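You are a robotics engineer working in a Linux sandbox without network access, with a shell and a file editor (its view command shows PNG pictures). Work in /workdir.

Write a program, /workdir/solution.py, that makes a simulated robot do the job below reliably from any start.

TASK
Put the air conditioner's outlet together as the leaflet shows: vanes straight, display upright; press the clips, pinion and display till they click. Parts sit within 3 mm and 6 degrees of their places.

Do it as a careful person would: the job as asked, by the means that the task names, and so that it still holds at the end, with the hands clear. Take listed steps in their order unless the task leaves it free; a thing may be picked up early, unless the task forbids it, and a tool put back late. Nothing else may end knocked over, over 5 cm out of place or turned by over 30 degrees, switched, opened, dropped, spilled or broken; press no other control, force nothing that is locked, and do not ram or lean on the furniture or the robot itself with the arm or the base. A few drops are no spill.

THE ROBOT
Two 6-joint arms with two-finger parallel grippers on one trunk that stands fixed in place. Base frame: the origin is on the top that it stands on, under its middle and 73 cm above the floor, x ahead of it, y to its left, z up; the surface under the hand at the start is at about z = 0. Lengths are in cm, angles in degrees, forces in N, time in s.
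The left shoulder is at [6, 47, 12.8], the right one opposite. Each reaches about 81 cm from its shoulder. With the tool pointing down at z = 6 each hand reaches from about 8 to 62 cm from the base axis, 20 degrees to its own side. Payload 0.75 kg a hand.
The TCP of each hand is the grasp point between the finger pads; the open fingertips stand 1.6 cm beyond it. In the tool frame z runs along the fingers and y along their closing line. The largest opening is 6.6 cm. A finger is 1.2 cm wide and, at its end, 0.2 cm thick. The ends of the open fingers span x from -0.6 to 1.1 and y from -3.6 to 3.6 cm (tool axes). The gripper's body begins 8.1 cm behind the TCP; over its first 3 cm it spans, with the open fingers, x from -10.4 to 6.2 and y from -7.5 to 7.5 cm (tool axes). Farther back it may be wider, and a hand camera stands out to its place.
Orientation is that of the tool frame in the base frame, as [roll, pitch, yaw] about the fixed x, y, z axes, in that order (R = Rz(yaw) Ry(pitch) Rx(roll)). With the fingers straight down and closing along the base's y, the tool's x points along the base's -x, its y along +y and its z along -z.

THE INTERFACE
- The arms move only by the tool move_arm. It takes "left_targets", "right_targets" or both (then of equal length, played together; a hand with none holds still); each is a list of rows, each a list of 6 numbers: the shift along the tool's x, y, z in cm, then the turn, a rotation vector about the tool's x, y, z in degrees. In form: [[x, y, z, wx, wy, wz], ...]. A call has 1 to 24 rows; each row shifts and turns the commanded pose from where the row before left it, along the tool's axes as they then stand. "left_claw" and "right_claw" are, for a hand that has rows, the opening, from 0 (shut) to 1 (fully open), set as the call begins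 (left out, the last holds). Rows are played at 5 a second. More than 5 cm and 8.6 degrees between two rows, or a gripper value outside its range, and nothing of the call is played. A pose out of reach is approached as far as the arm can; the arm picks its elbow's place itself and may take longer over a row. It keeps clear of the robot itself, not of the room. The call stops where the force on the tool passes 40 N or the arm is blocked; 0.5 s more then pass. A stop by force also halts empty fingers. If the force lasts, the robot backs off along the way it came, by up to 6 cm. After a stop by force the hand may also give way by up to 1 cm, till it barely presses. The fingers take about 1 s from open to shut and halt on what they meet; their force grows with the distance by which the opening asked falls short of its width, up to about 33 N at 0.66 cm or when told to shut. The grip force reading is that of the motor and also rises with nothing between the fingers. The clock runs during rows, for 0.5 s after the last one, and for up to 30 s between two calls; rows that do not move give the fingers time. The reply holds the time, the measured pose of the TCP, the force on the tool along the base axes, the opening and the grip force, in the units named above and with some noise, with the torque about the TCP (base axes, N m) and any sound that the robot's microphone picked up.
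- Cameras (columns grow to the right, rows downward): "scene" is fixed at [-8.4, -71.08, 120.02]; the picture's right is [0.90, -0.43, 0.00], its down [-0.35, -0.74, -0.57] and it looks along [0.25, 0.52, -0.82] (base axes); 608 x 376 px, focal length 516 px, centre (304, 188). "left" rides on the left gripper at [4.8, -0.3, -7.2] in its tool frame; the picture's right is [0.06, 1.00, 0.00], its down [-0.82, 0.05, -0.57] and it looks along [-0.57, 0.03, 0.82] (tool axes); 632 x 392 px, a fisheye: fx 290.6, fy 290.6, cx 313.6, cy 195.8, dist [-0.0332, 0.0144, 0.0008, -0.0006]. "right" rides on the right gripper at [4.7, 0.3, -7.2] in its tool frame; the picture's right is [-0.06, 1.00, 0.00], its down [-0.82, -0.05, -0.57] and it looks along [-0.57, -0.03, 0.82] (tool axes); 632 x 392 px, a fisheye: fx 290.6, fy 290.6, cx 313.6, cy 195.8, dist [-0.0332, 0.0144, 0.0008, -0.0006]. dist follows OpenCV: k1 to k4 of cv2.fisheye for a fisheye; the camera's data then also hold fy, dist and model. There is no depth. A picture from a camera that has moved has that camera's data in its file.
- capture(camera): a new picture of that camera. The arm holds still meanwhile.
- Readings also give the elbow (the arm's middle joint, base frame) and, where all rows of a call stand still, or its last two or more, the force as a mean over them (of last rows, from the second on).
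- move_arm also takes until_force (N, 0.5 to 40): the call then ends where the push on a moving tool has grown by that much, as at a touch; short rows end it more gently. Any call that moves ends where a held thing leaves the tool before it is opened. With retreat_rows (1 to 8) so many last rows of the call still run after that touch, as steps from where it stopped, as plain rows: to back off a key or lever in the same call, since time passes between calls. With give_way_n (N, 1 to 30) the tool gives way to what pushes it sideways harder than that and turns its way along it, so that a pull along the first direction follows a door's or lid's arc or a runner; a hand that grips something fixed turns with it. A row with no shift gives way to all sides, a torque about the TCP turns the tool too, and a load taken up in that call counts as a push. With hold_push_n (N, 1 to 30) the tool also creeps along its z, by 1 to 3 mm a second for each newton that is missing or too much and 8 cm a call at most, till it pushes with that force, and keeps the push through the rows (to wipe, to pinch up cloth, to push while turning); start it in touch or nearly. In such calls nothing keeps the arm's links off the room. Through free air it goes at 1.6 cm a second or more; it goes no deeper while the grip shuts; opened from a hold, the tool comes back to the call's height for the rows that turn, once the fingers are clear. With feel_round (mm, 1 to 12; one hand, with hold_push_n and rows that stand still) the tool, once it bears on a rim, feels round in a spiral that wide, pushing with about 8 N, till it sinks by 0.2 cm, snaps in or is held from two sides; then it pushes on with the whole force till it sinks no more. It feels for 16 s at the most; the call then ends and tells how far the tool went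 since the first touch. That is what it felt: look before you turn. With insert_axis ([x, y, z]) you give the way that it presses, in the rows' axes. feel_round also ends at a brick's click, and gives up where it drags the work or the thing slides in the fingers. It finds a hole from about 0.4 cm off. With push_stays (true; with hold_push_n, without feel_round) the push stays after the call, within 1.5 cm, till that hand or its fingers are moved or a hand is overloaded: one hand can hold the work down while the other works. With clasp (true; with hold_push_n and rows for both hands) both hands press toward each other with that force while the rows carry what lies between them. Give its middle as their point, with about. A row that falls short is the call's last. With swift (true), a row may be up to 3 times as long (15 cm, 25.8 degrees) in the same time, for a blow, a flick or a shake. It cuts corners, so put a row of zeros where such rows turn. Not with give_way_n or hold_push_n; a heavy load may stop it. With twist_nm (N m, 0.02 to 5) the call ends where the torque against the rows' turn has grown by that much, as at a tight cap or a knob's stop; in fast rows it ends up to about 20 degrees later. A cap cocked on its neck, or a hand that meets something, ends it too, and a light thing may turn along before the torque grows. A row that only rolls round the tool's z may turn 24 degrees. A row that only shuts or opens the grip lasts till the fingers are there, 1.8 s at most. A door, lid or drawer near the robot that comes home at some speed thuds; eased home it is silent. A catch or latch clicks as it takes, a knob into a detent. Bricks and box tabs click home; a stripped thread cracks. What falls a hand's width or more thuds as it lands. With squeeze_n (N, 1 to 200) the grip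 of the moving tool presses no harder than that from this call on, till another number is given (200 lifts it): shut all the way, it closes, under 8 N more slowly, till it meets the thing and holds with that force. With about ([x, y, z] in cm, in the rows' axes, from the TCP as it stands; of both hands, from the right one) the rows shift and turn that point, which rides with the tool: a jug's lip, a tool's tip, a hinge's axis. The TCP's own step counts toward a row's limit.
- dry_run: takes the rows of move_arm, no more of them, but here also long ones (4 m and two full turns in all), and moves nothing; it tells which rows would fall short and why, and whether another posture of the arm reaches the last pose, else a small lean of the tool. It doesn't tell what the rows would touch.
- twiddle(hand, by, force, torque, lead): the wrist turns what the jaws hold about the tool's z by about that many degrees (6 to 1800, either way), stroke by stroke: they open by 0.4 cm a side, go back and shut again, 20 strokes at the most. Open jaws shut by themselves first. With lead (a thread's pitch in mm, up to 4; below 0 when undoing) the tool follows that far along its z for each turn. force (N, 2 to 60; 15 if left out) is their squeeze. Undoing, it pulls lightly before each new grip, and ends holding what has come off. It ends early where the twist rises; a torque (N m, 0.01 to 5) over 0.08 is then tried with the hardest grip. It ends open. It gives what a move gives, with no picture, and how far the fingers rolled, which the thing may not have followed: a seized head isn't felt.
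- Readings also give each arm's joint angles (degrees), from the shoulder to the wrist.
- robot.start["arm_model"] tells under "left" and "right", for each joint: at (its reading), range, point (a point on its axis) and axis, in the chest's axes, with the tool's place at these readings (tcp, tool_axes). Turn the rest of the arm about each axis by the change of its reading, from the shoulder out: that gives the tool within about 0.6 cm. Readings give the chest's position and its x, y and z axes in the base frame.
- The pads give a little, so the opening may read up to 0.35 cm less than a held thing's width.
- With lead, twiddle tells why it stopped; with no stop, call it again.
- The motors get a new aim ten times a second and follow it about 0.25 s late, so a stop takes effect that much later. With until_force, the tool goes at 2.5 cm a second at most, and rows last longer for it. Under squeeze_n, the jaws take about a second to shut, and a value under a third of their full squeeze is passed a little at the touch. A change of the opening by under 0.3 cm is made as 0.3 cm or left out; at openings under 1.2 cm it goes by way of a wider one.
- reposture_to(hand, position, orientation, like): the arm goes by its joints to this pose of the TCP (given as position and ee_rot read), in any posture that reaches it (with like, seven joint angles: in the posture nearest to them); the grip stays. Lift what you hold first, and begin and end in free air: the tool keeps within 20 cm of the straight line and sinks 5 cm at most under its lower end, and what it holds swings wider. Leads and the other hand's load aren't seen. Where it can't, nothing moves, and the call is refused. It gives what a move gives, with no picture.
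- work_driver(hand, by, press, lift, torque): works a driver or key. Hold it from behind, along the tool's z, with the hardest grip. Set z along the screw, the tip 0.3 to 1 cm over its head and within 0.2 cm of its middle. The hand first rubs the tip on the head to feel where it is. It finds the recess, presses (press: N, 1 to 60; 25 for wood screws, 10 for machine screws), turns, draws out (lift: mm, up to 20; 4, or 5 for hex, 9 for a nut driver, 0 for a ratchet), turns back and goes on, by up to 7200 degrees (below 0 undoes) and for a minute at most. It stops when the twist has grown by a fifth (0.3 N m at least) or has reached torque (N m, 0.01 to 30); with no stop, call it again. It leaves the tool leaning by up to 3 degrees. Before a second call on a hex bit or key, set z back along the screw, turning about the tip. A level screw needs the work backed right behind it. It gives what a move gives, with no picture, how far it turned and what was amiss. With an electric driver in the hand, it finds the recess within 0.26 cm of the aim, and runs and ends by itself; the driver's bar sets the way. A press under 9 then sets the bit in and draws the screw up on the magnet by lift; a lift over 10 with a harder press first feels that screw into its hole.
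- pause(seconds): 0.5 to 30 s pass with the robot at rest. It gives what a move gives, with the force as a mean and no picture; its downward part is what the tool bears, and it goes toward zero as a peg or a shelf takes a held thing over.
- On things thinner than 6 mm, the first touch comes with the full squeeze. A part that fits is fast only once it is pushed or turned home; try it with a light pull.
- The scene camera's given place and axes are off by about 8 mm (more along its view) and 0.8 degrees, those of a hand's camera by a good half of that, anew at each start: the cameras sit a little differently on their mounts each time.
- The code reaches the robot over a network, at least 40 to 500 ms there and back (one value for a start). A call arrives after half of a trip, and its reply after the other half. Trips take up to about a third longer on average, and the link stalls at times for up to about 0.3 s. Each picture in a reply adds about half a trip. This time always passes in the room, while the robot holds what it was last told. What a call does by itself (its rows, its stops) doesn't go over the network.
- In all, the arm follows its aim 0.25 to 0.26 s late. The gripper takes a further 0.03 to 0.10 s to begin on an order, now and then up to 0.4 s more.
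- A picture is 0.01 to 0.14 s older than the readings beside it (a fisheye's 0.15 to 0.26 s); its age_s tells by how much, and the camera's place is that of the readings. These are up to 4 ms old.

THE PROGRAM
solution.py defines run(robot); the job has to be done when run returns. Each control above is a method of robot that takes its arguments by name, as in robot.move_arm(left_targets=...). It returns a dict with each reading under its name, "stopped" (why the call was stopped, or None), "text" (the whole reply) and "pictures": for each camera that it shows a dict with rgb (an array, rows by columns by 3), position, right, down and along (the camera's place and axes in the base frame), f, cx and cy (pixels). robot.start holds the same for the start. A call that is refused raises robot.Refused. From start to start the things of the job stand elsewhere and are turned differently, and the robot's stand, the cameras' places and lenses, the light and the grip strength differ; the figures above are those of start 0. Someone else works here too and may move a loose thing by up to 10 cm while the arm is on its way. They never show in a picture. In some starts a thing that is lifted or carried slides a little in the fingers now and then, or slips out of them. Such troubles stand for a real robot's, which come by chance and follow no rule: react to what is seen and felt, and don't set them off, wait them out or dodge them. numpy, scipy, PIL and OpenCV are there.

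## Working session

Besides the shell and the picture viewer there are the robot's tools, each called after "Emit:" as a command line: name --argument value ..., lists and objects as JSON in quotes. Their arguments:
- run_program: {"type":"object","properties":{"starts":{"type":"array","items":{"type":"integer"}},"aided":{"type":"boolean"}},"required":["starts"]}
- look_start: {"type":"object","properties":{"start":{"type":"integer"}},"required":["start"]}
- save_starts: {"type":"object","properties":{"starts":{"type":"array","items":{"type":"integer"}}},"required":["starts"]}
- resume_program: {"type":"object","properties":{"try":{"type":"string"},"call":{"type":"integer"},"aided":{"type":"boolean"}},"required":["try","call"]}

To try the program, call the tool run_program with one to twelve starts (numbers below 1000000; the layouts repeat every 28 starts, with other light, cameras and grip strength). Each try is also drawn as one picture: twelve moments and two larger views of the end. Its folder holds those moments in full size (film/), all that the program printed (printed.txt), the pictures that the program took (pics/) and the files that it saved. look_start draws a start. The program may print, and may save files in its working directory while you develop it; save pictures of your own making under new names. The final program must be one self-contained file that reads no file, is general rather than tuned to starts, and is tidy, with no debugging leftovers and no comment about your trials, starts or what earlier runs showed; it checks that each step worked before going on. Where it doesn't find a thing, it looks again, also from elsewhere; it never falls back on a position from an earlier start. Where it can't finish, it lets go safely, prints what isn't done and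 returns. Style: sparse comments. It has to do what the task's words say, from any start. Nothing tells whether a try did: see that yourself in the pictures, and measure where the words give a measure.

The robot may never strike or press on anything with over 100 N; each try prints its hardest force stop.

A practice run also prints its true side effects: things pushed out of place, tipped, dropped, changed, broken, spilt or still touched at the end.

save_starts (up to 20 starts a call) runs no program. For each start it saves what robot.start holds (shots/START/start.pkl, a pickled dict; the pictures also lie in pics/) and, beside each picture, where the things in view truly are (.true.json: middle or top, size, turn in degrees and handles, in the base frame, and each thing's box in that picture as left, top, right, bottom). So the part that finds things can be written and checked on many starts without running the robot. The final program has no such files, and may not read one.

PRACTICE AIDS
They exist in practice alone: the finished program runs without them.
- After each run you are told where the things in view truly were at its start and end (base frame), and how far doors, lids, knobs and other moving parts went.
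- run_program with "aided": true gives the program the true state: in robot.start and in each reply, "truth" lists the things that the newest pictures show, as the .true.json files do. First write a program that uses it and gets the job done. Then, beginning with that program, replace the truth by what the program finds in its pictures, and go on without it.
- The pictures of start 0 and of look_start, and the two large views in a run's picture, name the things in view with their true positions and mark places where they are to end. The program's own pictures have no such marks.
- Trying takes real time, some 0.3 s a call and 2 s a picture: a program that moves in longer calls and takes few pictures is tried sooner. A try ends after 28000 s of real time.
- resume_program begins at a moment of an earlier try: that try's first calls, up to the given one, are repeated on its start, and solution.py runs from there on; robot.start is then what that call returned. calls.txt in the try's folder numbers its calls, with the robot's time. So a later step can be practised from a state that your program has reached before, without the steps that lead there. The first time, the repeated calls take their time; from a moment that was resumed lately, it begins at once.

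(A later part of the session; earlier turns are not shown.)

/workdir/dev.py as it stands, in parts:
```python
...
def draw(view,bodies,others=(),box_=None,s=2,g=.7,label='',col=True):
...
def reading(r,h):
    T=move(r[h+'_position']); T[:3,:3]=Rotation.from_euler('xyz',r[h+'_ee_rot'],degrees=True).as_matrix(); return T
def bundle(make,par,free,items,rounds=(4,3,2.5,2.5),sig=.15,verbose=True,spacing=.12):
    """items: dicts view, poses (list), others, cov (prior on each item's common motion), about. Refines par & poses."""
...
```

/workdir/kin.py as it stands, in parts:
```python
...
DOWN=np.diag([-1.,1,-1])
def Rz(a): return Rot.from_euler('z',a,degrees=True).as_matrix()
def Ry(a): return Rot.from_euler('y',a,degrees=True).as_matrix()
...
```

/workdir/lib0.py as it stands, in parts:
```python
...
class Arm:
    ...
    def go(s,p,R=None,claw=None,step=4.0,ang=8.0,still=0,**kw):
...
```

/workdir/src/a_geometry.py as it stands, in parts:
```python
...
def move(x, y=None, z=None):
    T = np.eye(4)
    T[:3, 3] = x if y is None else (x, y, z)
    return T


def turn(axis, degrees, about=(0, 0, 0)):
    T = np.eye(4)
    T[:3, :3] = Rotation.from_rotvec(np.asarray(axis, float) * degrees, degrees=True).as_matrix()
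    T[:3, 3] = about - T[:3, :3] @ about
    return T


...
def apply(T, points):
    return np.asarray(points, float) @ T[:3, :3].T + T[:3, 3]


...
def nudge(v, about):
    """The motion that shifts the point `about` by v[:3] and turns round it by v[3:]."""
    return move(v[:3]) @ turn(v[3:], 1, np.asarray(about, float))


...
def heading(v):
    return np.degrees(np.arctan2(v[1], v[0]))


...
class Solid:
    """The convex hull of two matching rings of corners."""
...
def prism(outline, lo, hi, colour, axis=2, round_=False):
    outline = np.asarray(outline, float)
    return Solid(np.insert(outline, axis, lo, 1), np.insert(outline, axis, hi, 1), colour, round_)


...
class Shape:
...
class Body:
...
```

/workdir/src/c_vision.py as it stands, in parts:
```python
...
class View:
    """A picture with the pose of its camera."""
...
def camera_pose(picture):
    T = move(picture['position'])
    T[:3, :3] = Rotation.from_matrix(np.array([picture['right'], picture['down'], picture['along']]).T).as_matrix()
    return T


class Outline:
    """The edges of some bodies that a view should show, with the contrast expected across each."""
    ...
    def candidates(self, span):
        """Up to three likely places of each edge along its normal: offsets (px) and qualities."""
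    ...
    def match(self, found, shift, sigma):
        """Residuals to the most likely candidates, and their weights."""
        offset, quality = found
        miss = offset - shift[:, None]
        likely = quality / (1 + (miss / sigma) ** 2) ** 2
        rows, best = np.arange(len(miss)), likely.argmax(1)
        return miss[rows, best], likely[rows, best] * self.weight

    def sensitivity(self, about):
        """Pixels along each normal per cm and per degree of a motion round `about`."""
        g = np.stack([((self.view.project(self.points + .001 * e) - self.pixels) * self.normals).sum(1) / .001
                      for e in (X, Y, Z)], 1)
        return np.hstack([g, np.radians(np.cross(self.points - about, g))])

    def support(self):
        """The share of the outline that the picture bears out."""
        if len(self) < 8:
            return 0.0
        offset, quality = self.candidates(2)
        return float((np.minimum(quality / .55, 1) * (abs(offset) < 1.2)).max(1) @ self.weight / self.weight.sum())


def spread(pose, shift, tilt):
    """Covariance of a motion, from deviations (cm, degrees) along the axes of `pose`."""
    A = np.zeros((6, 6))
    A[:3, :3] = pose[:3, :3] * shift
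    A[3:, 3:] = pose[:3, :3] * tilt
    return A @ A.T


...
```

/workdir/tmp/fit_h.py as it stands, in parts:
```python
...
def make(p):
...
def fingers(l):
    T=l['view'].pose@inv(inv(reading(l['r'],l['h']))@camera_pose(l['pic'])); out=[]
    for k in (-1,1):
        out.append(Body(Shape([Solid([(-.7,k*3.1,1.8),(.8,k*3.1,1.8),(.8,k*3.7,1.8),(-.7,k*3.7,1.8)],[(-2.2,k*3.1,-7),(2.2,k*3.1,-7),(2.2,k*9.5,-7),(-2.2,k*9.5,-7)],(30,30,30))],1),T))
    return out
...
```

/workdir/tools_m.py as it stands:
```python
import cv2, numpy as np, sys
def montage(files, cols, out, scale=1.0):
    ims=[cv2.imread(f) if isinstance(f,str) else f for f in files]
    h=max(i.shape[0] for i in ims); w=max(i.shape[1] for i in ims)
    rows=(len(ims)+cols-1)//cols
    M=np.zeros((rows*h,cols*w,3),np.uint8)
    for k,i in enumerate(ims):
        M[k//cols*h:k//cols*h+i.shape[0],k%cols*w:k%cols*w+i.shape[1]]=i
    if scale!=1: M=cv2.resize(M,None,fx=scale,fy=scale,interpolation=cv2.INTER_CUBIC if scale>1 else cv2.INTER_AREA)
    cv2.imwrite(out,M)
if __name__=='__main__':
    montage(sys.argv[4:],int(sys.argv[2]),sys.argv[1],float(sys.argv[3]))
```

```bash
cd /workdir; cat > tmp/cal.py <<'E'
exec(open('/workdir/tmp/fit_h.py').read().split("if __name__")[0])
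from scipy.optimize import least_squares
par,_=pickle.load(open('/workdir/tmp/h.pkl','rb'))
k=3.6/par['pitch']; par={a:b*k for a,b in par.items()}
for a in ('zb','zf','zn','pz1','pz2','bz0','bz1','dz','mz'): par[a]+=.1
par['pz2']=par['pz1']+.02; par['tz']=.3; par['tw']=1.1
S=Shape(make(par))
def frames(q,s):
    T=move(6,47*-s,12.8)@turn(Z,s*q[0]); F=[(T[:3,3],s*T[:3,2])]
    F.append((T[:3,3],T[:3,1])); T=T@turn(Y,q[1])@move(5.96,0,30); F.append((T[:3,3],T[:3,1]))
    T=T@turn(Y,q[2]); F.append((T[:3,3],s*T[:3,2])); T=T@turn(Z,s*q[3])@move(0,0,30); F.append((T[:3,3],T[:3,1]))
    T=T@turn(Y,q[4]); F.append((T[:3,3],s*T[:3,2])); T=T@turn(Z,s*q[5])@move(0,0,19.97)
    return T,F
def jac(q,s,about):
    T,F=frames(q,s); return np.array([np.r_[np.radians(np.cross(a,about-p)),a] for p,a in F]).T
def joints(l): return np.delete(l['r'][l['h']+'_joint angles'],2)
if __name__=='__main__':
  out={}
  for run,H0 in (('007_start0',move(20.17,-16.12,0)@turn(Z,-2.4)@move(6.6,20.8,0)),('007_start3',None)):
    L=pickle.load(open(f'/workdir/runs/{run}/log.pkl','rb'))
    if run.endswith('0'):
      for h in ('right','left'):
        sm=[l for l in L if l['tag']=='small' and l['h']==h]
        for j in range(3):
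            b=sm[14*j:14*j+14]; print(h,j,'cmd',np.array([l['cmd'][0][j] for l in b])); print('        got',np.array([l['r'][h+'_position'][j] for l in b]))
    for h,s in (('right',1),('left',-1)):
        C=[l for l in L if l['h']==h and 'pic' in l]
        if H0 is None:
            v=View(C[0]['pic']); C[0]['view']=v; v.covers=fingers(C[0]); best=(0,)
            for x in (24,28,32):
              for y in (-6,-3,0,3,6):
                for a in (-10,0,10):
                    T=move(x,y,0)@turn(Z,a); D,sup,_=fit(v,[Body(S,T)],T[:3,3]+[0,-12,0],spread(np.eye(4),[2,2,.4],[2,2,5]),tries=1); best=max(best,(sup,D@T),key=lambda r:r[0])
            H0=move(*best[1][:2,3],0)@turn(Z,heading(best[1][:3,0])); print(best[0],H0[:2,3],heading(H0[:3,0]))
        x=np.zeros(12); P=np.diag([1.5**2]*6+[.4**2]*3+[.5**2]*3)
        for rep in range(2):
          for l in C:
            cam=camera_pose(l['pic']); q=joints(l); A=np.hstack([jac(q,s,cam[:3,3]),np.eye(6)])
            if l.get('sup',0)>.7: continue
            v=l['view']=View(l['pic'],nudge(A@x,cam[:3,3])@cam); v.covers=fingers(l)
            N=spread(np.eye(4),.25,.8)
            D,sup,cv=fit(v,[Body(S,H0)],v.eye,A@P@A.T+N,tries=4); v.pose=inv(D)@v.pose; v.covers=fingers(l)
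            l['sup']=sup; l['err']=gap(cam,v.pose); l['cv']=cv
            if sup>.65:
                K=P@A.T@np.linalg.inv(A@P@A.T+N+cv); x=x+K@(l['err']-A@x); P=P-K@A@P
        print(h,np.array([l['sup'] for l in C])); print(x)
        out[run,h]=dict(H=H0,C=[dict(l,view=None,pose=l['view'].pose) for l in C])
  pickle.dump(out,open('/workdir/tmp/cal.pkl','wb'))
E
time python3 tmp/cal.py
```

```text
right 0 cmd [26.07 26.14 26.21 26.28 26.35 26.42 26.35 26.28 26.21 26.14 26.07 26.   25.93 25.86]
        got [26.06 26.07 26.11 26.13 26.27 26.28 26.28 26.28 26.28 26.23 26.26 26.18 26.13 26.03]
right 1 cmd [-7.93 -7.86 -7.79 -7.72 -7.65 -7.58 -7.65 -7.72 -7.79 -7.86 -7.93 -8.   -8.07 -8.14]
        got [-8.01 -8.   -7.95 -7.94 -7.83 -7.82 -7.8  -7.79 -7.78 -7.78 -7.78 -7.83 -7.84 -7.94]
right 2 cmd [13.93 13.86 13.79 13.72 13.65 13.58 13.65 13.72 13.79 13.86 13.93 14.   14.07 14.14]
        got [13.73 13.69 13.67 13.67 13.58 13.54 13.53 13.53 13.53 13.55 13.56 13.64 13.81 13.83]
left 0 cmd [26.07 26.14 26.21 26.28 26.35 26.42 26.35 26.28 26.21 26.14 26.07 26.   25.93 25.86]
        got [26.05 26.06 26.06 26.07 26.08 26.14 26.15 26.16 26.16 26.16 26.16 26.07 26.07 26.02]
left 1 cmd [8.07 8.14 8.21 8.28 8.35 8.42 8.35 8.28 8.21 8.14 8.07 8.   7.93 7.86]
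        got [8.04 8.04 8.06 8.1  8.14 8.16 8.17 8.18 8.18 8.18 8.17 8.13 8.11 7.99]
left 2 cmd [13.93 13.86 13.79 13.72 13.65 13.58 13.65 13.72 13.79 13.86 13.93 14.   14.07 14.14]
        got [14.01 14.01 14.01 14.   13.98 13.96 13.95 13.93 13.92 13.92 13.91 13.91 13.92 14.  ]
right [0.84 0.88 0.7  0.87 0.8  0.85 0.87 0.9  0.83 0.84 0.89 0.85 0.83 0.85 0.84 0.82 0.84 0.86 0.83 0.87 0.78 0.84 0.82 0.8  0.81 0.81 0.81 0.8  0.81 0.82 0.82 0.82 0.82
 0.81 0.81 0.83]
[-0.67  0.21 -0.11 -1.45  1.61  0.08 -0.36  1.6   0.16 -0.13  0.    0.07]
left [0.89 0.74 0.8  0.88 0.87 0.91 0.81 0.79 0.89 0.84 0.78 0.74 0.85 0.79 0.77 0.79 0.74 0.75 0.78 0.76 0.69 0.76 0.83 0.82 0.83 0.82 0.84 0.84 0.84 0.84 0.84 0.83 0.84
 0.83 0.83 0.83]
[-0.62  0.02 -0.09  2.95  1.18 -0.69  1.33  2.61  0.65  0.76  0.41 -0.89]
0.8345123342248232 [27.11 -2.03] 4.802376385357074
right [0.82 0.85 0.77 0.81 0.75 0.75 0.8  0.79 0.78 0.82 0.81 0.86 0.88 0.79 0.89 0.86 0.84 0.78 0.78 0.75 0.84 0.68 0.81 0.81 0.81 0.81 0.82 0.81 0.81 0.81 0.81 0.81 0.81
 0.81 0.81 0.82]
[ 2.43 -0.05 -0.12  0.87 -1.32  1.27  1.91 -0.97 -0.16  0.03  0.18 -0.47]
left [0.75 0.77 0.75 0.7  0.73 0.81 0.77 0.85 0.81 0.85 0.73 0.65 0.87 0.76 0.79 0.74 0.74 0.7  0.72 0.68 0.68 0.73 0.84 0.83 0.82 0.83 0.84 0.86 0.85 0.84 0.85 0.84 0.85
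 0.85 0.84 0.85]
[-1.79  0.96 -0.25 -3.83 -1.31  3.5  -3.45 -1.06  0.19  0.24 -0.42  0.02]
real	1m50.291s
user	3m2.418s
sys	0m2.520s
```

```bash
cd /workdir; export OMP_NUM_THREADS=1 OPENBLAS_NUM_THREADS=1; cat > tmp/cal2.py <<'E'
exec(open('/workdir/tmp/cal.py').read().split("if __name__=='__main__':\n  out")[0])
out=pickle.load(open('/workdir/tmp/cal.pkl','rb'))
def grav(q,s):
    T,F=frames(q,s); pts=[(F[2][0]*.5+F[1][0]*.5,.8,1),(F[2][0]*.5+F[4][0]*.5,.75,2),(apply(T,[-1,0,-11]),.8,5)]
    return np.array([sum(m*a@np.cross(c-p,[0,0,-.098]) for c,m,k in pts if k>=j) for j,(p,a) in enumerate(F)])
for (run,h),d in out.items():
    s=1 if h=='right' else -1; C=d['C']
    print(run,h)
    def rows(i,l,mode):
        cam=camera_pose(l['pic']); q=joints(l); J=jac(q,s,cam[:3,3]); B=np.zeros((6,6)); B[:3,:3]=B[3:,3:]=cam[:3,:3]
        W=np.zeros((6,3)); W[0,0]=W[1,1]=1; W[:3,2]=np.radians(np.cross(Z,cam[:3,3]-d['H'][:3,3])); W[5,2]=1
        A=[J,B,W]; pr=[2]*6+[.3]*3+[.4]*3+[1.5,1.5,2]
        g=grav(q,s)
        if 'g' in mode: A.append(J*g); pr+=[.01,.5,.5,2,2,.01]
        if 's' in mode: A.append(J*np.tanh(g/.05)); pr+=[.01,.01,.01,1,1,1]
        if 'b' in mode: A.append(J*np.sign(q-joints(C[i-1]))*(i>0)); pr+=[.5]*6
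        return np.hstack(A),np.array(pr)
    for mode in ('','g','gs','gb','gsb'):
        R=[rows(i,l,mode) for i,l in enumerate(C[:22])]; A=np.vstack([r[0] for r in R]); e=np.concatenate([l['err'] for l in C[:22]]); w=np.tile([1/.08]*3+[1/.25]*3,22)
        x=np.linalg.solve((A.T*w*w)@A+np.diag(1/R[0][1]**2),A.T@(w*w*e)); res=(e-A@x).reshape(-1,6)
        print('  ',mode,'rms',np.sqrt((res**2).mean(0)),x if mode in('gsb','') else '')
    if run.endswith('0'): print(np.array([gap(camera_pose(l['pic']),l['pose'],apply(camera_pose(l['pic']),[0,0,9])) for l in C[22:]])[:,:].T)
E
python3 tmp/cal2.py
```

```text
007_start0 right
    rms [0.08 0.1  0.08 0.14 0.21 0.09] [-0.2  -0.11  0.26 -1.88  1.74 -0.38  0.01 -0.14 -0.23  0.17  0.37  0.24  0.27  1.72 -0.92]
   g rms [0.08 0.1  0.08 0.11 0.19 0.09] 
   gs rms [0.08 0.1  0.08 0.11 0.19 0.08] 
   gb rms [0.08 0.08 0.08 0.14 0.19 0.09] 
   gsb rms [0.08 0.08 0.08 0.13 0.19 0.08] [-0.19  0.21  1.77 -1.86  1.88 -0.34  0.01 -0.15 -0.18  0.16  0.34  0.23  0.25  1.66 -0.9   0.   -0.03 -0.52 -0.18  0.97  0.    0.    0.    0.    0.03 -0.18  0.11  0.05
  0.06  0.1   0.01 -0.04  0.03]
[[ 0.31  0.38  0.34  0.33  0.34  0.34  0.35  0.35  0.33  0.33  0.33  0.34  0.34  0.33]
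 [ 0.77  0.73  0.77  0.76  0.78  0.79  0.79  0.78  0.79  0.79  0.79  0.79  0.79  0.8 ]
 [ 0.06  0.06  0.07  0.07  0.07  0.07  0.07  0.06  0.07  0.07  0.07  0.07  0.05  0.08]
 [-2.15 -2.16 -2.16 -2.15 -2.16 -2.16 -2.16 -2.14 -2.15 -2.15 -2.15 -2.11 -2.11 -2.15]
 [-0.52 -0.56 -0.51 -0.54 -0.54 -0.53 -0.53 -0.54 -0.54 -0.55 -0.54 -0.53 -0.51 -0.48]
 [-0.39 -0.44 -0.4  -0.4  -0.42 -0.41 -0.41 -0.41 -0.41 -0.41 -0.41 -0.4  -0.39 -0.39]]
007_start0 left
    rms [0.15 0.13 0.1  0.28 0.58 0.12] [-1.36 -0.39  0.41  2.6   1.68 -0.74 -0.22  0.04 -0.75  0.58 -0.09  0.01  1.08  2.03 -1.43]
   g rms [0.15 0.11 0.09 0.33 0.49 0.14] 
   gs rms [0.15 0.11 0.09 0.33 0.48 0.1 ] 
   gb rms [0.16 0.1  0.08 0.31 0.48 0.13] 
   gsb rms [0.16 0.1  0.08 0.32 0.47 0.1 ] [-1.33 -1.54 -0.04  2.63  1.99 -0.65 -0.24 -0.04 -0.63  0.38 -0.06  0.02  1.17  1.93 -1.51  0.    0.17  0.16  2.56  0.67 -0.    0.   -0.   -0.   -0.2  -0.13  0.24  0.
 -0.04  0.11 -0.02 -0.02 -0.03]
[[ 0.51  0.5   0.5   0.51  0.5   0.5   0.5   0.49  0.49  0.5   0.49  0.49  0.49  0.52]
 [ 2.4   2.4   2.38  2.4   2.39  2.38  2.38  2.37  2.37  2.37  2.37  2.39  2.38  2.39]
 [ 0.62  0.62  0.64  0.63  0.64  0.64  0.64  0.64  0.64  0.65  0.64  0.63  0.64  0.61]
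 [ 0.19  0.19  0.19  0.17  0.23  0.24  0.26  0.27  0.27  0.25  0.27  0.25  0.24  0.24]
 [ 3.74  3.74  3.71  3.71  3.75  3.76  3.74  3.76  3.76  3.74  3.76  3.74  3.74  3.73]
 [-0.52 -0.51 -0.51 -0.5  -0.48 -0.47 -0.47 -0.46 -0.46 -0.47 -0.47 -0.48 -0.48 -0.5 ]]
007_start3 right
    rms [0.07 0.11 0.08 0.13 0.33 0.12] [ 1.09 -0.11  0.18  1.76 -1.51  2.34 -0.3   0.35  0.31 -0.48 -0.63 -0.25  0.57 -0.52  2.22]
   g rms [0.07 0.1  0.07 0.15 0.27 0.1 ] 
   gs rms [0.08 0.1  0.07 0.14 0.22 0.11] 
   gb rms [0.07 0.08 0.07 0.15 0.27 0.1 ] 
   gsb rms [0.08 0.08 0.07 0.14 0.22 0.1 ] [ 1.11 -0.64  1.61  1.77 -1.23  2.42 -0.29  0.27  0.46 -0.56 -0.61 -0.24  0.63 -0.44  2.28  0.    0.05 -0.43  2.7   0.25 -0.    0.   -0.    0.   -0.23  0.08 -0.08  0.04
  0.07  0.13  0.04  0.05  0.04]
007_start3 left
    rms [0.13 0.18 0.12 0.19 0.37 0.25] [ 0.16  1.14 -0.78 -4.07 -1.05  2.68  0.01  0.18  0.06  0.08  0.21  0.01 -1.84 -0.09  2.7 ]
   g rms [0.12 0.16 0.11 0.25 0.37 0.21] 
   gs rms [0.12 0.16 0.11 0.25 0.36 0.17] 
   gb rms [0.12 0.15 0.1  0.27 0.37 0.22] 
   gsb rms [0.12 0.14 0.1  0.26 0.35 0.18] [ 0.15  1.3   1.45 -4.08 -0.99  2.69  0.02  0.16  0.09  0.12  0.21  0.01 -1.86 -0.06  2.73  0.   -0.02 -0.73  0.5  -0.1   0.    0.    0.    0.   -0.12 -0.17  0.66  0.08
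  0.05  0.1   0.03 -0.11  0.11]
```

```bash
cd /workdir; cat kin.py lib0.py > solution.py; cat >> solution.py <<'E'
import pickle
def run(robot):
    A=Arm(robot,'right'); B=Arm(robot,'left')
    log=[]
    def rec(h,r,tag):
        log.append(dict(tag=tag,h=h,r={a:b for a,b in r.items() if a not in('pictures','truth')},pic=robot.capture(camera=h)['pictures'][h]))
    B.go([25,30,25],DOWN)
    for arm,s in ((A,-1),(B,1)):
        arm.go([30,3+s*2,8],Rz(-s*90)@Ry(15)@DOWN)
        for c in (1,.8,.6,.4,.2,.05,0,1):
            r=arm.go(arm.p,claw=c,still=6); rec(arm.h,r,'own'); print(c,r[arm.h+'_gripper_width'],r[arm.h+'_gripper_force'],end='; ')
        arm.go([26,s*25,22],DOWN)
    R=Rz(90)@Ry(-45)@DOWN
    B.go([28,12,14],DOWN)
    A.go(np.array([28,-12,24])+R@[-4.8,0,7.2],R)
    for yaw,c in ((0,1),(-45,1),(-90,1),(-90,.3),(-90,0),(45,.3),(90,.3)):
        r=B.go(B.p,Rz(yaw)@DOWN,claw=c,still=6); rec('right',r,'side')
    B.go([28,6,16],Rz(-90)@DOWN)
    for yaw,c in ((-90,.3),(-45,.3),(0,.3)):
        r=B.go(B.p,Rz(yaw)@DOWN,claw=c,still=6); rec('right',r,'near')
    pickle.dump(log,open('log.pkl','wb'))
E
```

```text
(no output)
```

Emit:
run_program --starts '[0]'

```text
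start 0: the program ran to its end; ended at 96 s after 60 calls; force stops 0; side effects: none; picture: runs/008_start0/film.png
truly, at the start (base frame, cm): air vane middle [22.9, 42.9, 3.5], turned -76.0 degrees; air vane middle [23.9, 38.8, 3.5], turned -76.0 degrees; air vane middle [24.9, 34.7, 3.5], turned -76.0 degrees; air vane middle [26.0, 30.6, 3.5], turned -76.0 degrees; air vane middle [31.4, 45.0, 3.5], turned -76.0 degrees; air vane middle [32.4, 40.9, 3.5], turned -76.0 degrees; air vane middle [33.5, 36.9, 3.5], turned -76.0 degrees; air vane middle [34.5, 32.8, 3.5], turned -76.0 degrees; link bar middle [14.5, -24.4, 1.2], turned -15.0 degrees; link bar middle [38.8, -30.8, 1.2], turned -8.0 degrees; louvre flap middle [41.8, 5.3, 1.6], turned -98.0 degrees; swing motor middle [8.5, -12.9, 1.5], turned 8.0 degrees; bearing clip middle [38.3, -26.1, 0.6], turned -58.0 degrees; bearing clip middle [13.1, 4.2, 0.6], turned 68.0 degrees; drive pinion middle [55.0, -31.3, 0.9], turned -172.0 degrees; display module middle [32.3, -41.0, 1.1], turned 98.0 degrees
truly, at the end (base frame, cm): air vane middle [22.9, 42.9, 3.5], turned -76.0 degrees; air vane middle [23.9, 38.8, 3.5], turned -76.0 degrees; air vane middle [24.9, 34.7, 3.5], turned -76.0 degrees; air vane middle [26.0, 30.6, 3.5], turned -76.0 degrees; air vane middle [31.4, 45.0, 3.5], turned -76.0 degrees; air vane middle [32.4, 40.9, 3.5], turned -76.0 degrees; air vane middle [33.5, 36.9, 3.5], turned -76.0 degrees; air vane middle [34.5, 32.8, 3.5], turned -76.0 degrees; link bar middle [14.5, -24.4, 1.2], turned -15.0 degrees; link bar middle [38.8, -30.8, 1.2], turned -8.0 degrees; louvre flap middle [41.8, 5.3, 1.6], turned -98.0 degrees; swing motor middle [8.5, -12.9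, 1.5], turned 8.0 degrees; bearing clip middle [38.3, -26.1, 0.6], turned -58.0 degrees; bearing clip middle [13.1, 4.2, 0.6], turned 68.0 degrees; drive pinion middle [55.0, -31.3, 0.9], turned -172.0 degrees; display module middle [32.3, -41.0, 1.1], turned 98.0 degrees
1 6.61 0.0; 0.8 5.28 0.1; 0.6 3.99 0.1; 0.4 2.59 0.0; 0.2 1.29 0.0; 0.05 0.38 0.1; 0 0.0 25.9; 1 6.61 0.0; 1 6.61 0.1; 0.8 5.28 0.0; 0.6 3.99 0.1; 0.4 2.59 0.0; 0.2 1.29 0.1; 0.05 0.38 0.0; 0 0.0 26.2; 1 6.54 0.0;
```

```bash
cd /workdir; python3 - <<'E'
exec(open('/workdir/dev.py').read())
L=pickle.load(open(sorted(glob.glob('runs/*start0/log.pkl'))[-1],'rb'))
ims=[draw(View(L[k]['pic']),[],box_=(150,0,480,392),s=1.4,g=.5,label=k) for k in (16,18,19,20,23,25,4,6)]
montage(ims,4,'tmp/m.png')
E
```

```text
(no output)
```

View /workdir/tmp/m.png

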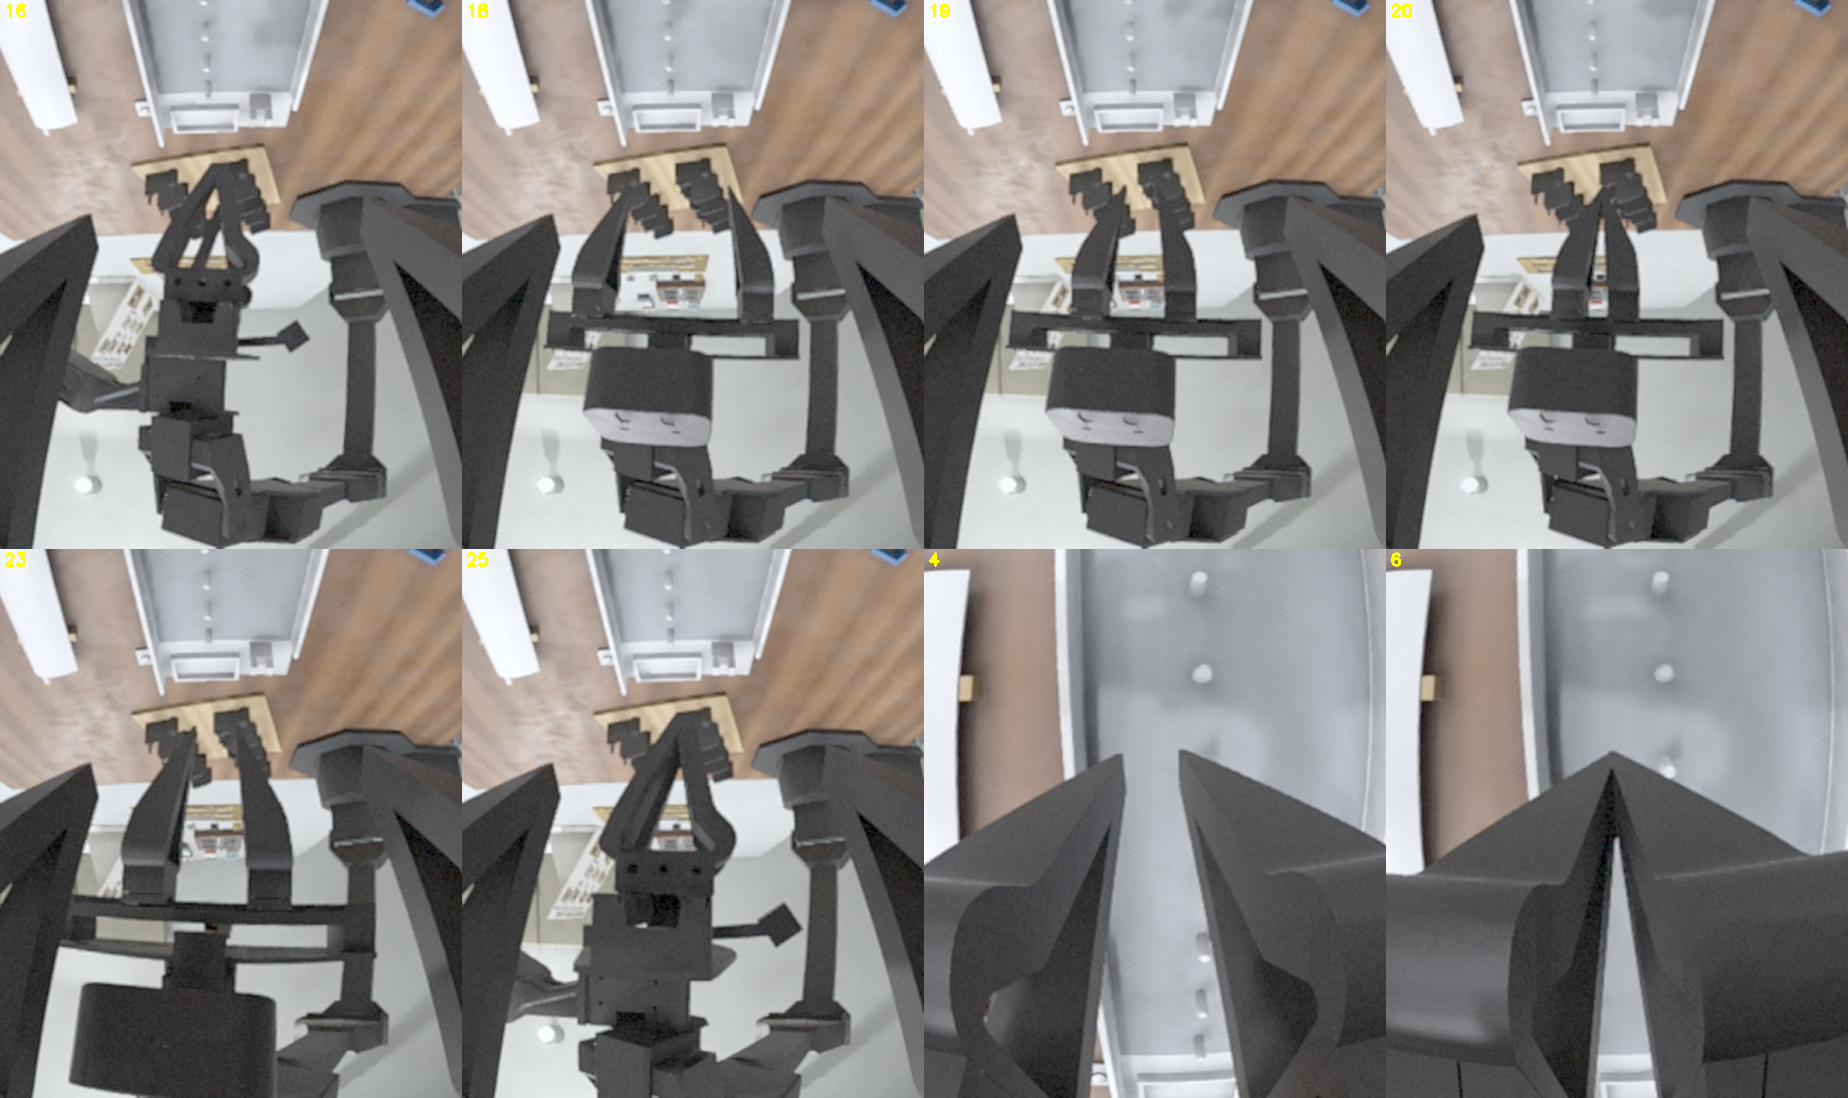

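```bash
cd /workdir; export OMP_NUM_THREADS=1 OPENBLAS_NUM_THREADS=1; cat >> dev.py <<'E'
def bundle2(make,par,free,groups,rounds=(4,3,2.5,2.5),sig=.15,spacing=.12):
    """groups: dict(views=[(view,arg)], pose, cov, about); make(par,arg) -> solids."""
    par=dict(par); p0=np.array([par[k] for k in free]); n=len(free)
    for g in groups: g.setdefault('v',np.zeros(6))
    for span in rounds:
        cache={}; data=[]
        for i,g in enumerate(groups):
            for v,arg in g['views']:
                if arg not in cache:
                    S=Shape(make(par,arg),spacing); cache[arg]=S,np.array([(Shape(make({**par,k:par[k]+1e-3},arg),spacing,S.counts).points-S.points)/1e-3 for k in free])
                S,dP=cache[arg]; o=Outline(v,[Body(S,g['pose'])],g.get('others',()))
                if 'keep' in g:
                    k=g['keep'](S.points[o.index])
                    for a in ('points','normals','pixels','contrast','strength','owner','index','weight'): setattr(o,a,getattr(o,a)[k])
                if len(o)<20: continue
                J=o.sensitivity(g['about']); data.append((i,o,o.candidates(span),np.hstack([np.einsum('ni,ij,knj->nk',J[:,:3],g['pose'][:3,:3],dP[:,o.index]),J])))
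        x=np.zeros(n+6*len(groups)); cur=np.array([par[k] for k in free])
        for sg in np.linspace(span*.6,span*.3,5):
            H=np.zeros((len(x),len(x))); b=np.zeros(len(x)); H[:n,:n]=np.eye(n)/sig**2; b[:n]=-(cur+x[:n]-p0)/sig**2
            for i,g in enumerate(groups):
                sl=np.r_[n+6*i:n+6*i+6]; pr=np.linalg.inv(g['cov']); H[np.ix_(sl,sl)]+=pr; b[sl]-=pr@(g['v']+x[sl])
            for i,o,f,A in data:
                idx=np.r_[:n,n+6*i:n+6*i+6]; m,w=o.match(f,A@x[idx],sg); w=w*.4
                H[np.ix_(idx,idx)]+=(A.T*w)@A; b[idx]+=A.T@(w*m)
            x+=np.linalg.solve(H,b)
        for k,d in zip(free,x): par[k]+=d
        for i,g in enumerate(groups):
            v=x[n+6*i:n+6*i+6]; g['pose']=nudge(v,g['about'])@g['pose']; g['v']=g['v']+v
    sd=np.sqrt(np.diag(np.linalg.inv(H)))[:n]
    print(' '.join('%s=%.3f(%d)'%(k,par[k],1000*e) for k,e in zip(free,sd)))
    print('support',np.array([o.support() for i,o,f,A in data]))
    return par
E
cat > tmp/fit_f.py <<'E'
exec(open('/workdir/dev.py').read())
L=pickle.load(open('/workdir/runs/008_start0/log.pkl','rb'))
def make(p,w):
    g=type('P',(),p); s=[]
    for k in (-1,1):
        h=w/2
        s.append(Solid([(g.xa,k*(h+g.y0),g.zt),(g.xb,k*(h+g.y0),g.zt),(g.xb,k*(h+g.t0),g.zt),(g.xa,k*(h+g.t0),g.zt)],
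                       [(g.xc,k*(h+g.yi),-3),(g.xd,k*(h+g.yi),-3),(g.xd,k*(h+g.yo),-3),(g.xc,k*(h+g.yo),-3)],(34,34,34)))
    return s
par=dict(xa=-.4,xb=.8,y0=0,t0=.2,zt=1.6,xc=-2.0,xd=2.4,yi=.3,yo=1.9)
groups=[]
for h in ('right','left'):
    C=[l for l in L if l['tag']=='own' and l['h']==h][:6]; T=reading(C[0]['r'],h); M=inv(T)@camera_pose(C[0]['pic'])
    T=move(30,0,10)@turn(Y,180)
    groups.append(dict(views=[(View(l['pic'],T@M),round(6.6*c,2)) for l,c in zip(C,(1,.8,.6,.4,.2,.058))],pose=T,cov=spread(np.eye(4),.25,.3),about=(T@M)[:3,3],keep=lambda P:P[:,2]>-2.2,T=T))
Ms={h:[] for h in('left','right')}
for s in range(28):
    d=pickle.load(open(f'/workdir/shots/{s}/start.pkl','rb'))
    for h in Ms: Ms[h].append(gap(np.eye(4),inv(reading(d,h))@camera_pose(d['pictures'][h]),np.zeros(3)))
for h in Ms: print(h,np.mean(Ms[h],0).round(3).tolist(),np.std(Ms[h],0))
for s in range(1,28):
    d=pickle.load(open(f'/workdir/shots/{s}/start.pkl','rb'))
    for h in Ms:
        M=nudge(np.mean(Ms[h],0),np.zeros(3)); v=View(d['pictures'][h],T@M)
        groups.append(dict(views=[(v,6.6)],pose=T,cov=spread(np.eye(4),.25,.3),about=v.eye,keep=lambda P:P[:,2]>-2.2,T=T))
for it in range(2):
    S=Shape(make(par,6.6),.06)
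    for g in groups:
        D,sup,_=fit(g['views'][0][0],[Body(S,T)],g['about'],g['cov'],tries=2); g['pose']=D@T; g['v']=gap(np.eye(4),D,g['about'])
    par=bundle2(make,par,[k for k in par if k!='y0'],groups,rounds=(12,9,7,5,3,2.5) if it==0 else (5,3,2.5,2.5),sig=.3,spacing=.06)
V=np.array([g['v'] for g in groups]); print(V[:2],V[::2].mean(0),V[1::2].mean(0),V.std(0))
montage([draw(g['views'][k][0],[Body(Shape(make(par,g['views'][k][1]),.06),g['pose'])],box_=(130,110,500,360),s=2,g=.5) for g,k in ((groups[0],0),(groups[0],4),(groups[1],2),(groups[7],0))],2,'/workdir/tmp/m.png')
E
python3 tmp/fit_f.py
```

```text
left [4.75, -0.291, -7.085, -28.057, -26.449, 83.634] [0.05 0.05 0.02 0.06 0.06 0.05]
right [4.759, 0.278, -7.223, -26.842, -28.53, 90.221] [0.07 0.04 0.02 0.06 0.05 0.06]
xa=-0.188(34) xb=0.879(33) t0=-0.007(4) zt=1.726(36) xc=-1.948(42) xd=2.290(34) yi=0.504(14) yo=0.495(12)
support [0.7  0.9  0.78 0.46 0.5  0.76 0.85 0.85 0.74 0.55 0.59 0.7  0.92 0.78 0.87 0.38 0.86 0.5  0.83 0.88 0.88 0.5  0.85 0.17 0.72 0.91 0.84 0.92 0.93 0.91 0.87 0.69 0.91
 0.84 0.75 0.93 0.65 0.91 0.74 0.88 0.87 0.78 0.92 0.96 0.69 0.9  0.37 0.85 0.7  0.88 0.39 0.95 0.29 0.77 0.75 0.54 0.59 0.83 0.92 0.83 0.56 0.93 0.61 0.87 0.89 0.39]
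xa=-0.196(34) xb=0.846(33) t0=-0.006(4) zt=1.647(36) xc=-1.901(41) xd=2.245(34) yi=0.483(13) yo=0.474(11)
support [0.89 0.81 0.62 0.48 0.65 0.87 0.89 0.85 0.69 0.65 0.65 0.82 0.96 0.8  0.92 0.96 0.96 0.57 0.94 0.98 0.98 0.5  0.97 0.78 0.62 0.95 0.99 0.97 0.99 0.97 0.93 0.97 0.97
 0.97 0.83 0.98 0.72 0.96 0.78 0.94 0.91 0.68 0.98 0.96 0.99 0.96 0.85 0.96 0.79 0.95 0.98 0.96 0.99 0.92 0.91 0.52 0.97 0.88 0.98 0.98 0.78 0.96 0.74 0.94 0.98 0.96]
[[-0.12  0.02  0.3  -0.28 -0.17  0.13]
 [ 0.2   0.3  -0.34  0.13 -0.5  -0.18]] [ 0.01 -0.02 -0.06  0.02  0.02 -0.18] [-0.   -0.01  0.06 -0.04 -0.03  0.14] [0.31 0.25 0.41 0.15 0.33 0.24]
```

```bash
cd /workdir; export OMP_NUM_THREADS=1 OPENBLAS_NUM_THREADS=1; python3 - <<'E'
src=open('/workdir/tmp/fit_f.py').read().split('Ms={h')[0]
exec(src)
par=dict(xa=-.2,xb=.85,y0=0,t0=.2,zt=1.6,xc=-1.9,xd=2.3,yi=.45,yo=1.9)
ims=[draw(g['views'][k][0],[Body(Shape(make(par,g['views'][k][1]),.06),g['pose'])],box_=(100,110,530,360),s=1.5,g=.5) for g,k in ((groups[0],0),(groups[0],4))]
par=bundle2(make,par,[k for k in par if k!='y0'],groups,rounds=(12,9,7,5,3,2.5),sig=.3,spacing=.06)
ims+=[draw(g['views'][k][0],[Body(Shape(make(par,g['views'][k][1]),.06),g['pose'])],box_=(100,110,530,360),s=1.5,g=.5) for g,k in ((groups[0],0),(groups[0],4))]
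montage(ims,2,'/workdir/tmp/m.png')
E
```

```text
xa=-0.160(117) xb=0.837(116) t0=0.163(21) zt=1.628(146) xc=-1.809(128) xd=1.759(120) yi=0.460(18) yo=2.222(80)
support [0.97 0.97 0.96 0.89 0.96 0.98 0.95 0.98 0.97 0.94 0.99 0.99]
```

View /workdir/tmp/m.png

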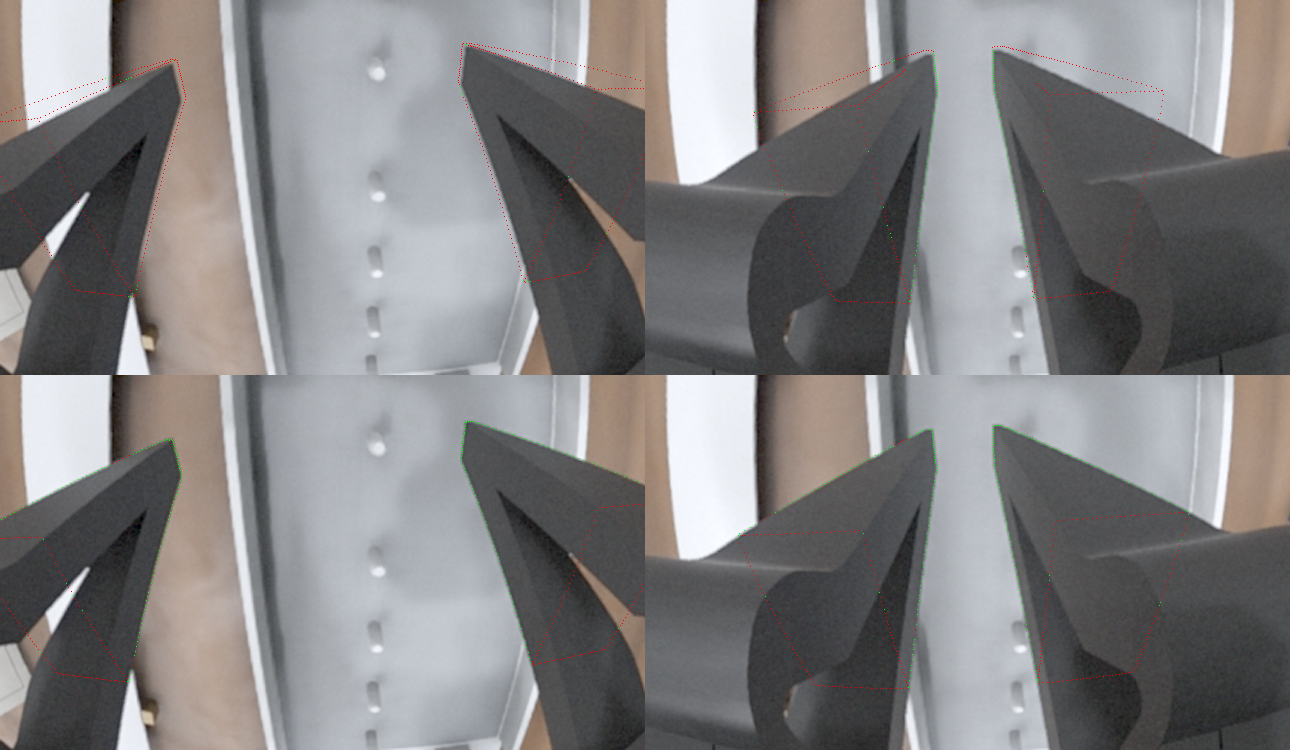

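```bash
cd /workdir; export OMP_NUM_THREADS=1 OPENBLAS_NUM_THREADS=1; sed -i 's/^par=dict.*/par=dict(xa=-.16,xb=.84,y0=0,t0=.16,zt=1.62,xc=-1.8,xd=1.76,yi=.46,yo=2.22)/; s/rounds=(12,9,7,5,3,2.5) if it==0 else (5,3,2.5,2.5)/rounds=(4,3,2.5,2.5)/; s/S=Shape(make(par,6.6),.06)/S=Shape(make(par,6.6),.06); S.outer\&=S.points[:,2]>-2.5/' tmp/fit_f.py; (python3 tmp/fit_f.py | tail -6) & 
cat > tmp/fit_h2.py <<'E'
exec(open('/workdir/tmp/cal.py').read().split("if __name__=='__main__':\n  out")[0])
out=pickle.load(open('/workdir/tmp/cal.pkl','rb'))
items=[]
for (run,h),d in out.items():
    for l in d['C'][:22]:
        v=l['view']=View(l['pic'],l['pose']); v.covers=fingers(l)
        items.append(dict(view=v,poses=[d['H']],about=v.eye,cov=spread(np.eye(4),.5,1.),l=l))
par['pitch']=3.6
par,S=bundle(make,par,[k for k in par if k not in('pitch','pz2','pr2')],items,rounds=(4,3,2.5,2.5),sig=.2)
for it in items: it['l']['pose']=out[[k for k,d in out.items() if any(it['l'] is c for c in d['C'])][0]]['H']@inv(it['poses'][0])@it['view'].pose; it['l']['err']=gap(camera_pose(it['l']['pic']),it['l']['pose']); it['l']['view']=None
pickle.dump(out,open('/workdir/tmp/cal.pkl','wb')); pickle.dump((par,None),open('/workdir/tmp/h2.pkl','wb'))
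E
python3 tmp/fit_h2.py | head -2; wait; python3 tmp/cal2.py | grep -E "rms|start" | cut -c1-60
```

```text
 0.97 0.82 0.97 0.82 0.98 0.93 0.97 0.96 0.95 1.   0.98 0.99 0.97 0.62 1.   0.91 0.96 0.99 0.99 0.98 0.97 0.96 0.57 0.99 0.96 0.8  0.99 0.95 0.99 0.68 0.99 0.99 0.99]
xa=-0.191(33) xb=0.812(33) t0=0.147(14) zt=1.619(33) xc=-1.827(40) xd=1.718(35) yi=0.447(10) yo=2.213(44)
support [0.97 0.97 0.96 0.89 0.97 0.98 0.96 0.98 0.97 0.94 0.99 0.99 0.97 1.   0.99 0.98 0.97 0.68 1.   0.99 0.97 0.71 0.98 0.65 0.97 0.97 0.99 0.99 1.   0.99 0.95 0.99 0.98
 0.97 0.78 0.98 0.83 0.98 0.93 0.98 0.97 0.95 1.   0.98 1.   0.98 0.62 1.   0.91 0.96 0.99 0.99 0.99 0.98 0.97 0.58 0.99 0.97 0.97 0.99 0.94 0.99 0.68 0.99 0.99 0.99]
[[-0.08  0.06  0.29 -0.45 -0.    0.02]
 [ 0.26  0.25 -0.35  0.29 -0.26  0.13]] [ 0.01 -0.03 -0.08 -0.07  0.   -0.06] [-0.01  0.    0.08  0.05 -0.    0.01] [0.33 0.24 0.42 0.17 0.12 0.23]
D=6.606(5) W=20.774(14) zb=0.525(8) tn=0.404(3) tf=0.415(4) Wf=14.702(9) zf=2.667(9) Wn=14.794(13) zn=2.532(11) y0=2.310(5) px=1.418(4) pr=0.221(2) pz1=2.254(7) by0=14.934(10) by1=16.126(12) bx=-3.317(5) bw=1.015(3) bs=0.422(4) bz0=2.370(20) bz1=3.595(10) tx=8.581(13) ty=17.491(14) tw=1.227(7) tz=0.154(22) dx=1.821(5) dl=2.930(5) dy=18.576(12) dw=1.677(4) dt=0.347(5) dz=1.312(9) mx=2.647(9) mw=1.488(6) my=-18.573(13) mt=0.529(8) nx=-0.330(12) nw=0.822(11) mz=1.336(12)
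support [0.85 0.9  0.89 0.88 0.81 0.83 0.87 0.91 0.82 0.85 0.9  0.86 0.84 0.87 0.86 0.83 0.86 0.86 0.86 0.86 0.8  0.86 0.87 0.85 0.81 0.87 0.88 0.91 0.8  0.81 0.88 0.85 0.79
007_start0 right
    rms [0.07 0.11 0.09 0.08 0.18 0.1 ] [-0.48 -0.29  0.64 -
   g rms [0.07 0.1  0.07 0.09 0.19 0.09] 
   gs rms [0.07 0.1  0.08 0.09 0.18 0.09] 
   gb rms [0.07 0.08 0.07 0.12 0.18 0.11] 
   gsb rms [0.07 0.08 0.07 0.12 0.18 0.11] [-0.46 -0.53  2.6
007_start0 left
    rms [0.1  0.16 0.09 0.13 0.25 0.08] [-1.03  0.17 -0.01  
   g rms [0.1  0.15 0.09 0.13 0.25 0.08] 
   gs rms [0.11 0.14 0.08 0.15 0.25 0.06] 
   gb rms [0.11 0.14 0.08 0.13 0.24 0.1 ] 
   gsb rms [0.11 0.13 0.07 0.16 0.23 0.08] [-1.02 -0.24 -0.3
007_start3 right
    rms [0.05 0.11 0.08 0.08 0.18 0.09] [ 1.43 -0.02  0.1   
   g rms [0.05 0.1  0.07 0.1  0.17 0.07] 
   gs rms [0.06 0.09 0.07 0.1  0.15 0.08] 
   gb rms [0.05 0.08 0.07 0.12 0.17 0.07] 
   gsb rms [0.05 0.08 0.07 0.12 0.15 0.08] [ 1.46  0.01  1.8
007_start3 left
    rms [0.08 0.18 0.12 0.14 0.21 0.15] [-0.14  1.02 -0.74 -
   g rms [0.08 0.16 0.11 0.16 0.21 0.14] 
   gs rms [0.08 0.16 0.11 0.18 0.22 0.11] 
   gb rms [0.08 0.15 0.09 0.21 0.23 0.16] 
   gsb rms [0.07 0.14 0.09 0.21 0.23 0.12] [-0.15  0.75 -0.3
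```

```bash
cd /workdir; export OMP_NUM_THREADS=1 OPENBLAS_NUM_THREADS=1; cat > tmp/fit_v.py <<'E'
exec(open('/workdir/tmp/fit_h.py').read().split("if __name__")[0])
BL=(42,42,44); WOOD=(205,165,105)
def vane(g,ox=0,oy=0,oz=0):
    s=[rod(0,0,g.hr,0,g.hz,BL),rod(0,0,g.hr,g.hz,g.cz,BL,g.cr),
       prism([(g.x0,g.z0),(g.x1,g.z0),(g.x1,g.zt-g.c),(g.x1-g.c,g.zt),(g.x0+g.c,g.zt),(g.x0,g.zt-g.c)],-g.t,g.t,BL,axis=1),
       box(.3,g.x2,-g.t,g.t,g.z1,g.z2,BL),rod(g.kx,0,g.kr,g.z2,g.kz,BL,sides=12),rod(g.kx,0,g.pr,g.kz,g.pz,BL,sides=8),rod(g.kx,0,g.pr,g.pz,g.pt,BL,g.ptr,sides=8)]
    if ox or oy or oz:
        n=[]
        for q in s:
            c=q.corners+(ox,oy,oz); n.append(Solid(c[:len(c)//2],c[len(c)//2:],q.colour,len(c)>12))
        s=n
    return s
def make(p,arg=None):
    g=type('P',(),p); s=[box(g.tx0,g.tx1,-g.ty,g.ty,0,g.tz,WOOD)]
    for i in (0,1):
        for j in range(4): s+=vane(g,i*g.row,(j-1.5)*g.pitch,g.tz)
    return s
par=dict(hr=.65,hz=2.0,cz=2.6,cr=.14,x0=-1.2,x1=1.7,z0=2.2,zt=5.5,c=.25,t=.13,x2=4.0,z1=.5,z2=3.3,kx=3.2,kr=.45,kz=3.45,pr=.17,pz=4.3,pt=4.55,ptr=.06,row=8.76,pitch=4.2,tx0=-3.2,tx1=14.5,ty=8.6,tz=.8)
if __name__=='__main__':
    T=move(24.43,36.75,0)@turn(Z,14)@move(-1.4,0,0)
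    S=Shape(make(par)); groups=[]
    for k in [24,25,29,31,32,33,34,35,36]:
        l=L[k]; v=l['view']=View(l['pic']); v.covers=fingers(l)
        cov=spread(np.eye(4),[1.5,1.5,.5],2.5); ab=np.array([26,31,3.])
        D,sup,_=fit(v,[Body(S,T)],ab,cov,tries=4,spans=(9,6,4,2.5)); print(k,round(sup,2),gap(np.eye(4),D,ab))
        groups.append(dict(views=[(v,0)],pose=D@T,about=ab,cov=cov,k=k))
    par=bundle2(make,par,[k for k in par if k not in('pitch','tz')],groups,rounds=(9,7,6,5,4,3,2.5,2.5),sig=.3)
    S=Shape(make(par)); pickle.dump(par,open('/workdir/tmp/v.pkl','wb'))
    montage([draw(g['views'][0][0],[Body(S,g['pose'])],box_=b,s=4,g=.5,label=g['k']) for g,b in ((groups[5],(250,30,410,170)),(groups[7],(260,90,420,230)),(groups[8],(240,80,400,220)),(groups[3],(270,70,430,210)))],2,'/workdir/tmp/m.png')
E
python3 tmp/fit_v.py
```

```text
24 0.55 [ 0.91 -0.03 -0.81 -0.09 -1.96 -2.61]
25 0.5 [ 1.18 -0.51 -0.7   1.14 -2.45 -2.45]
29 0.45 [ 0.65 -0.19 -0.88 -0.14 -3.55 -3.26]
31 0.57 [ 0.76  0.04 -0.61  1.02 -3.61 -2.53]
32 0.54 [ 1.04 -0.14 -0.44  0.43 -3.29 -2.54]
33 0.55 [ 1.19 -0.43 -0.42  0.36 -2.14 -2.52]
34 0.55 [ 1.17 -0.67 -0.8  -0.81 -3.02 -2.84]
35 0.52 [ 0.36 -0.03 -0.42  0.85 -2.03 -2.5 ]
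36 0.44 [ 0.23 -0.21 -0.62 -0.03 -2.33 -2.48]
hr=0.639(4) hz=2.077(22) cz=2.560(112) cr=0.123(78) x0=-1.384(10) x1=1.773(11) z0=2.254(29) zt=5.232(25) c=0.077(24) t=0.110(4) x2=3.767(10) z1=0.005(26) z2=2.996(24) kx=2.994(9) kr=0.492(5) kz=3.194(22) pr=0.210(4) pz=4.134(29) pt=4.388(29) ptr=0.020(16) row=8.810(11) tx0=-2.778(14) tx1=13.554(31) ty=8.582(11)
support [0.8  0.89 0.75 0.81 0.81 0.83 0.82 0.81 0.78]
```

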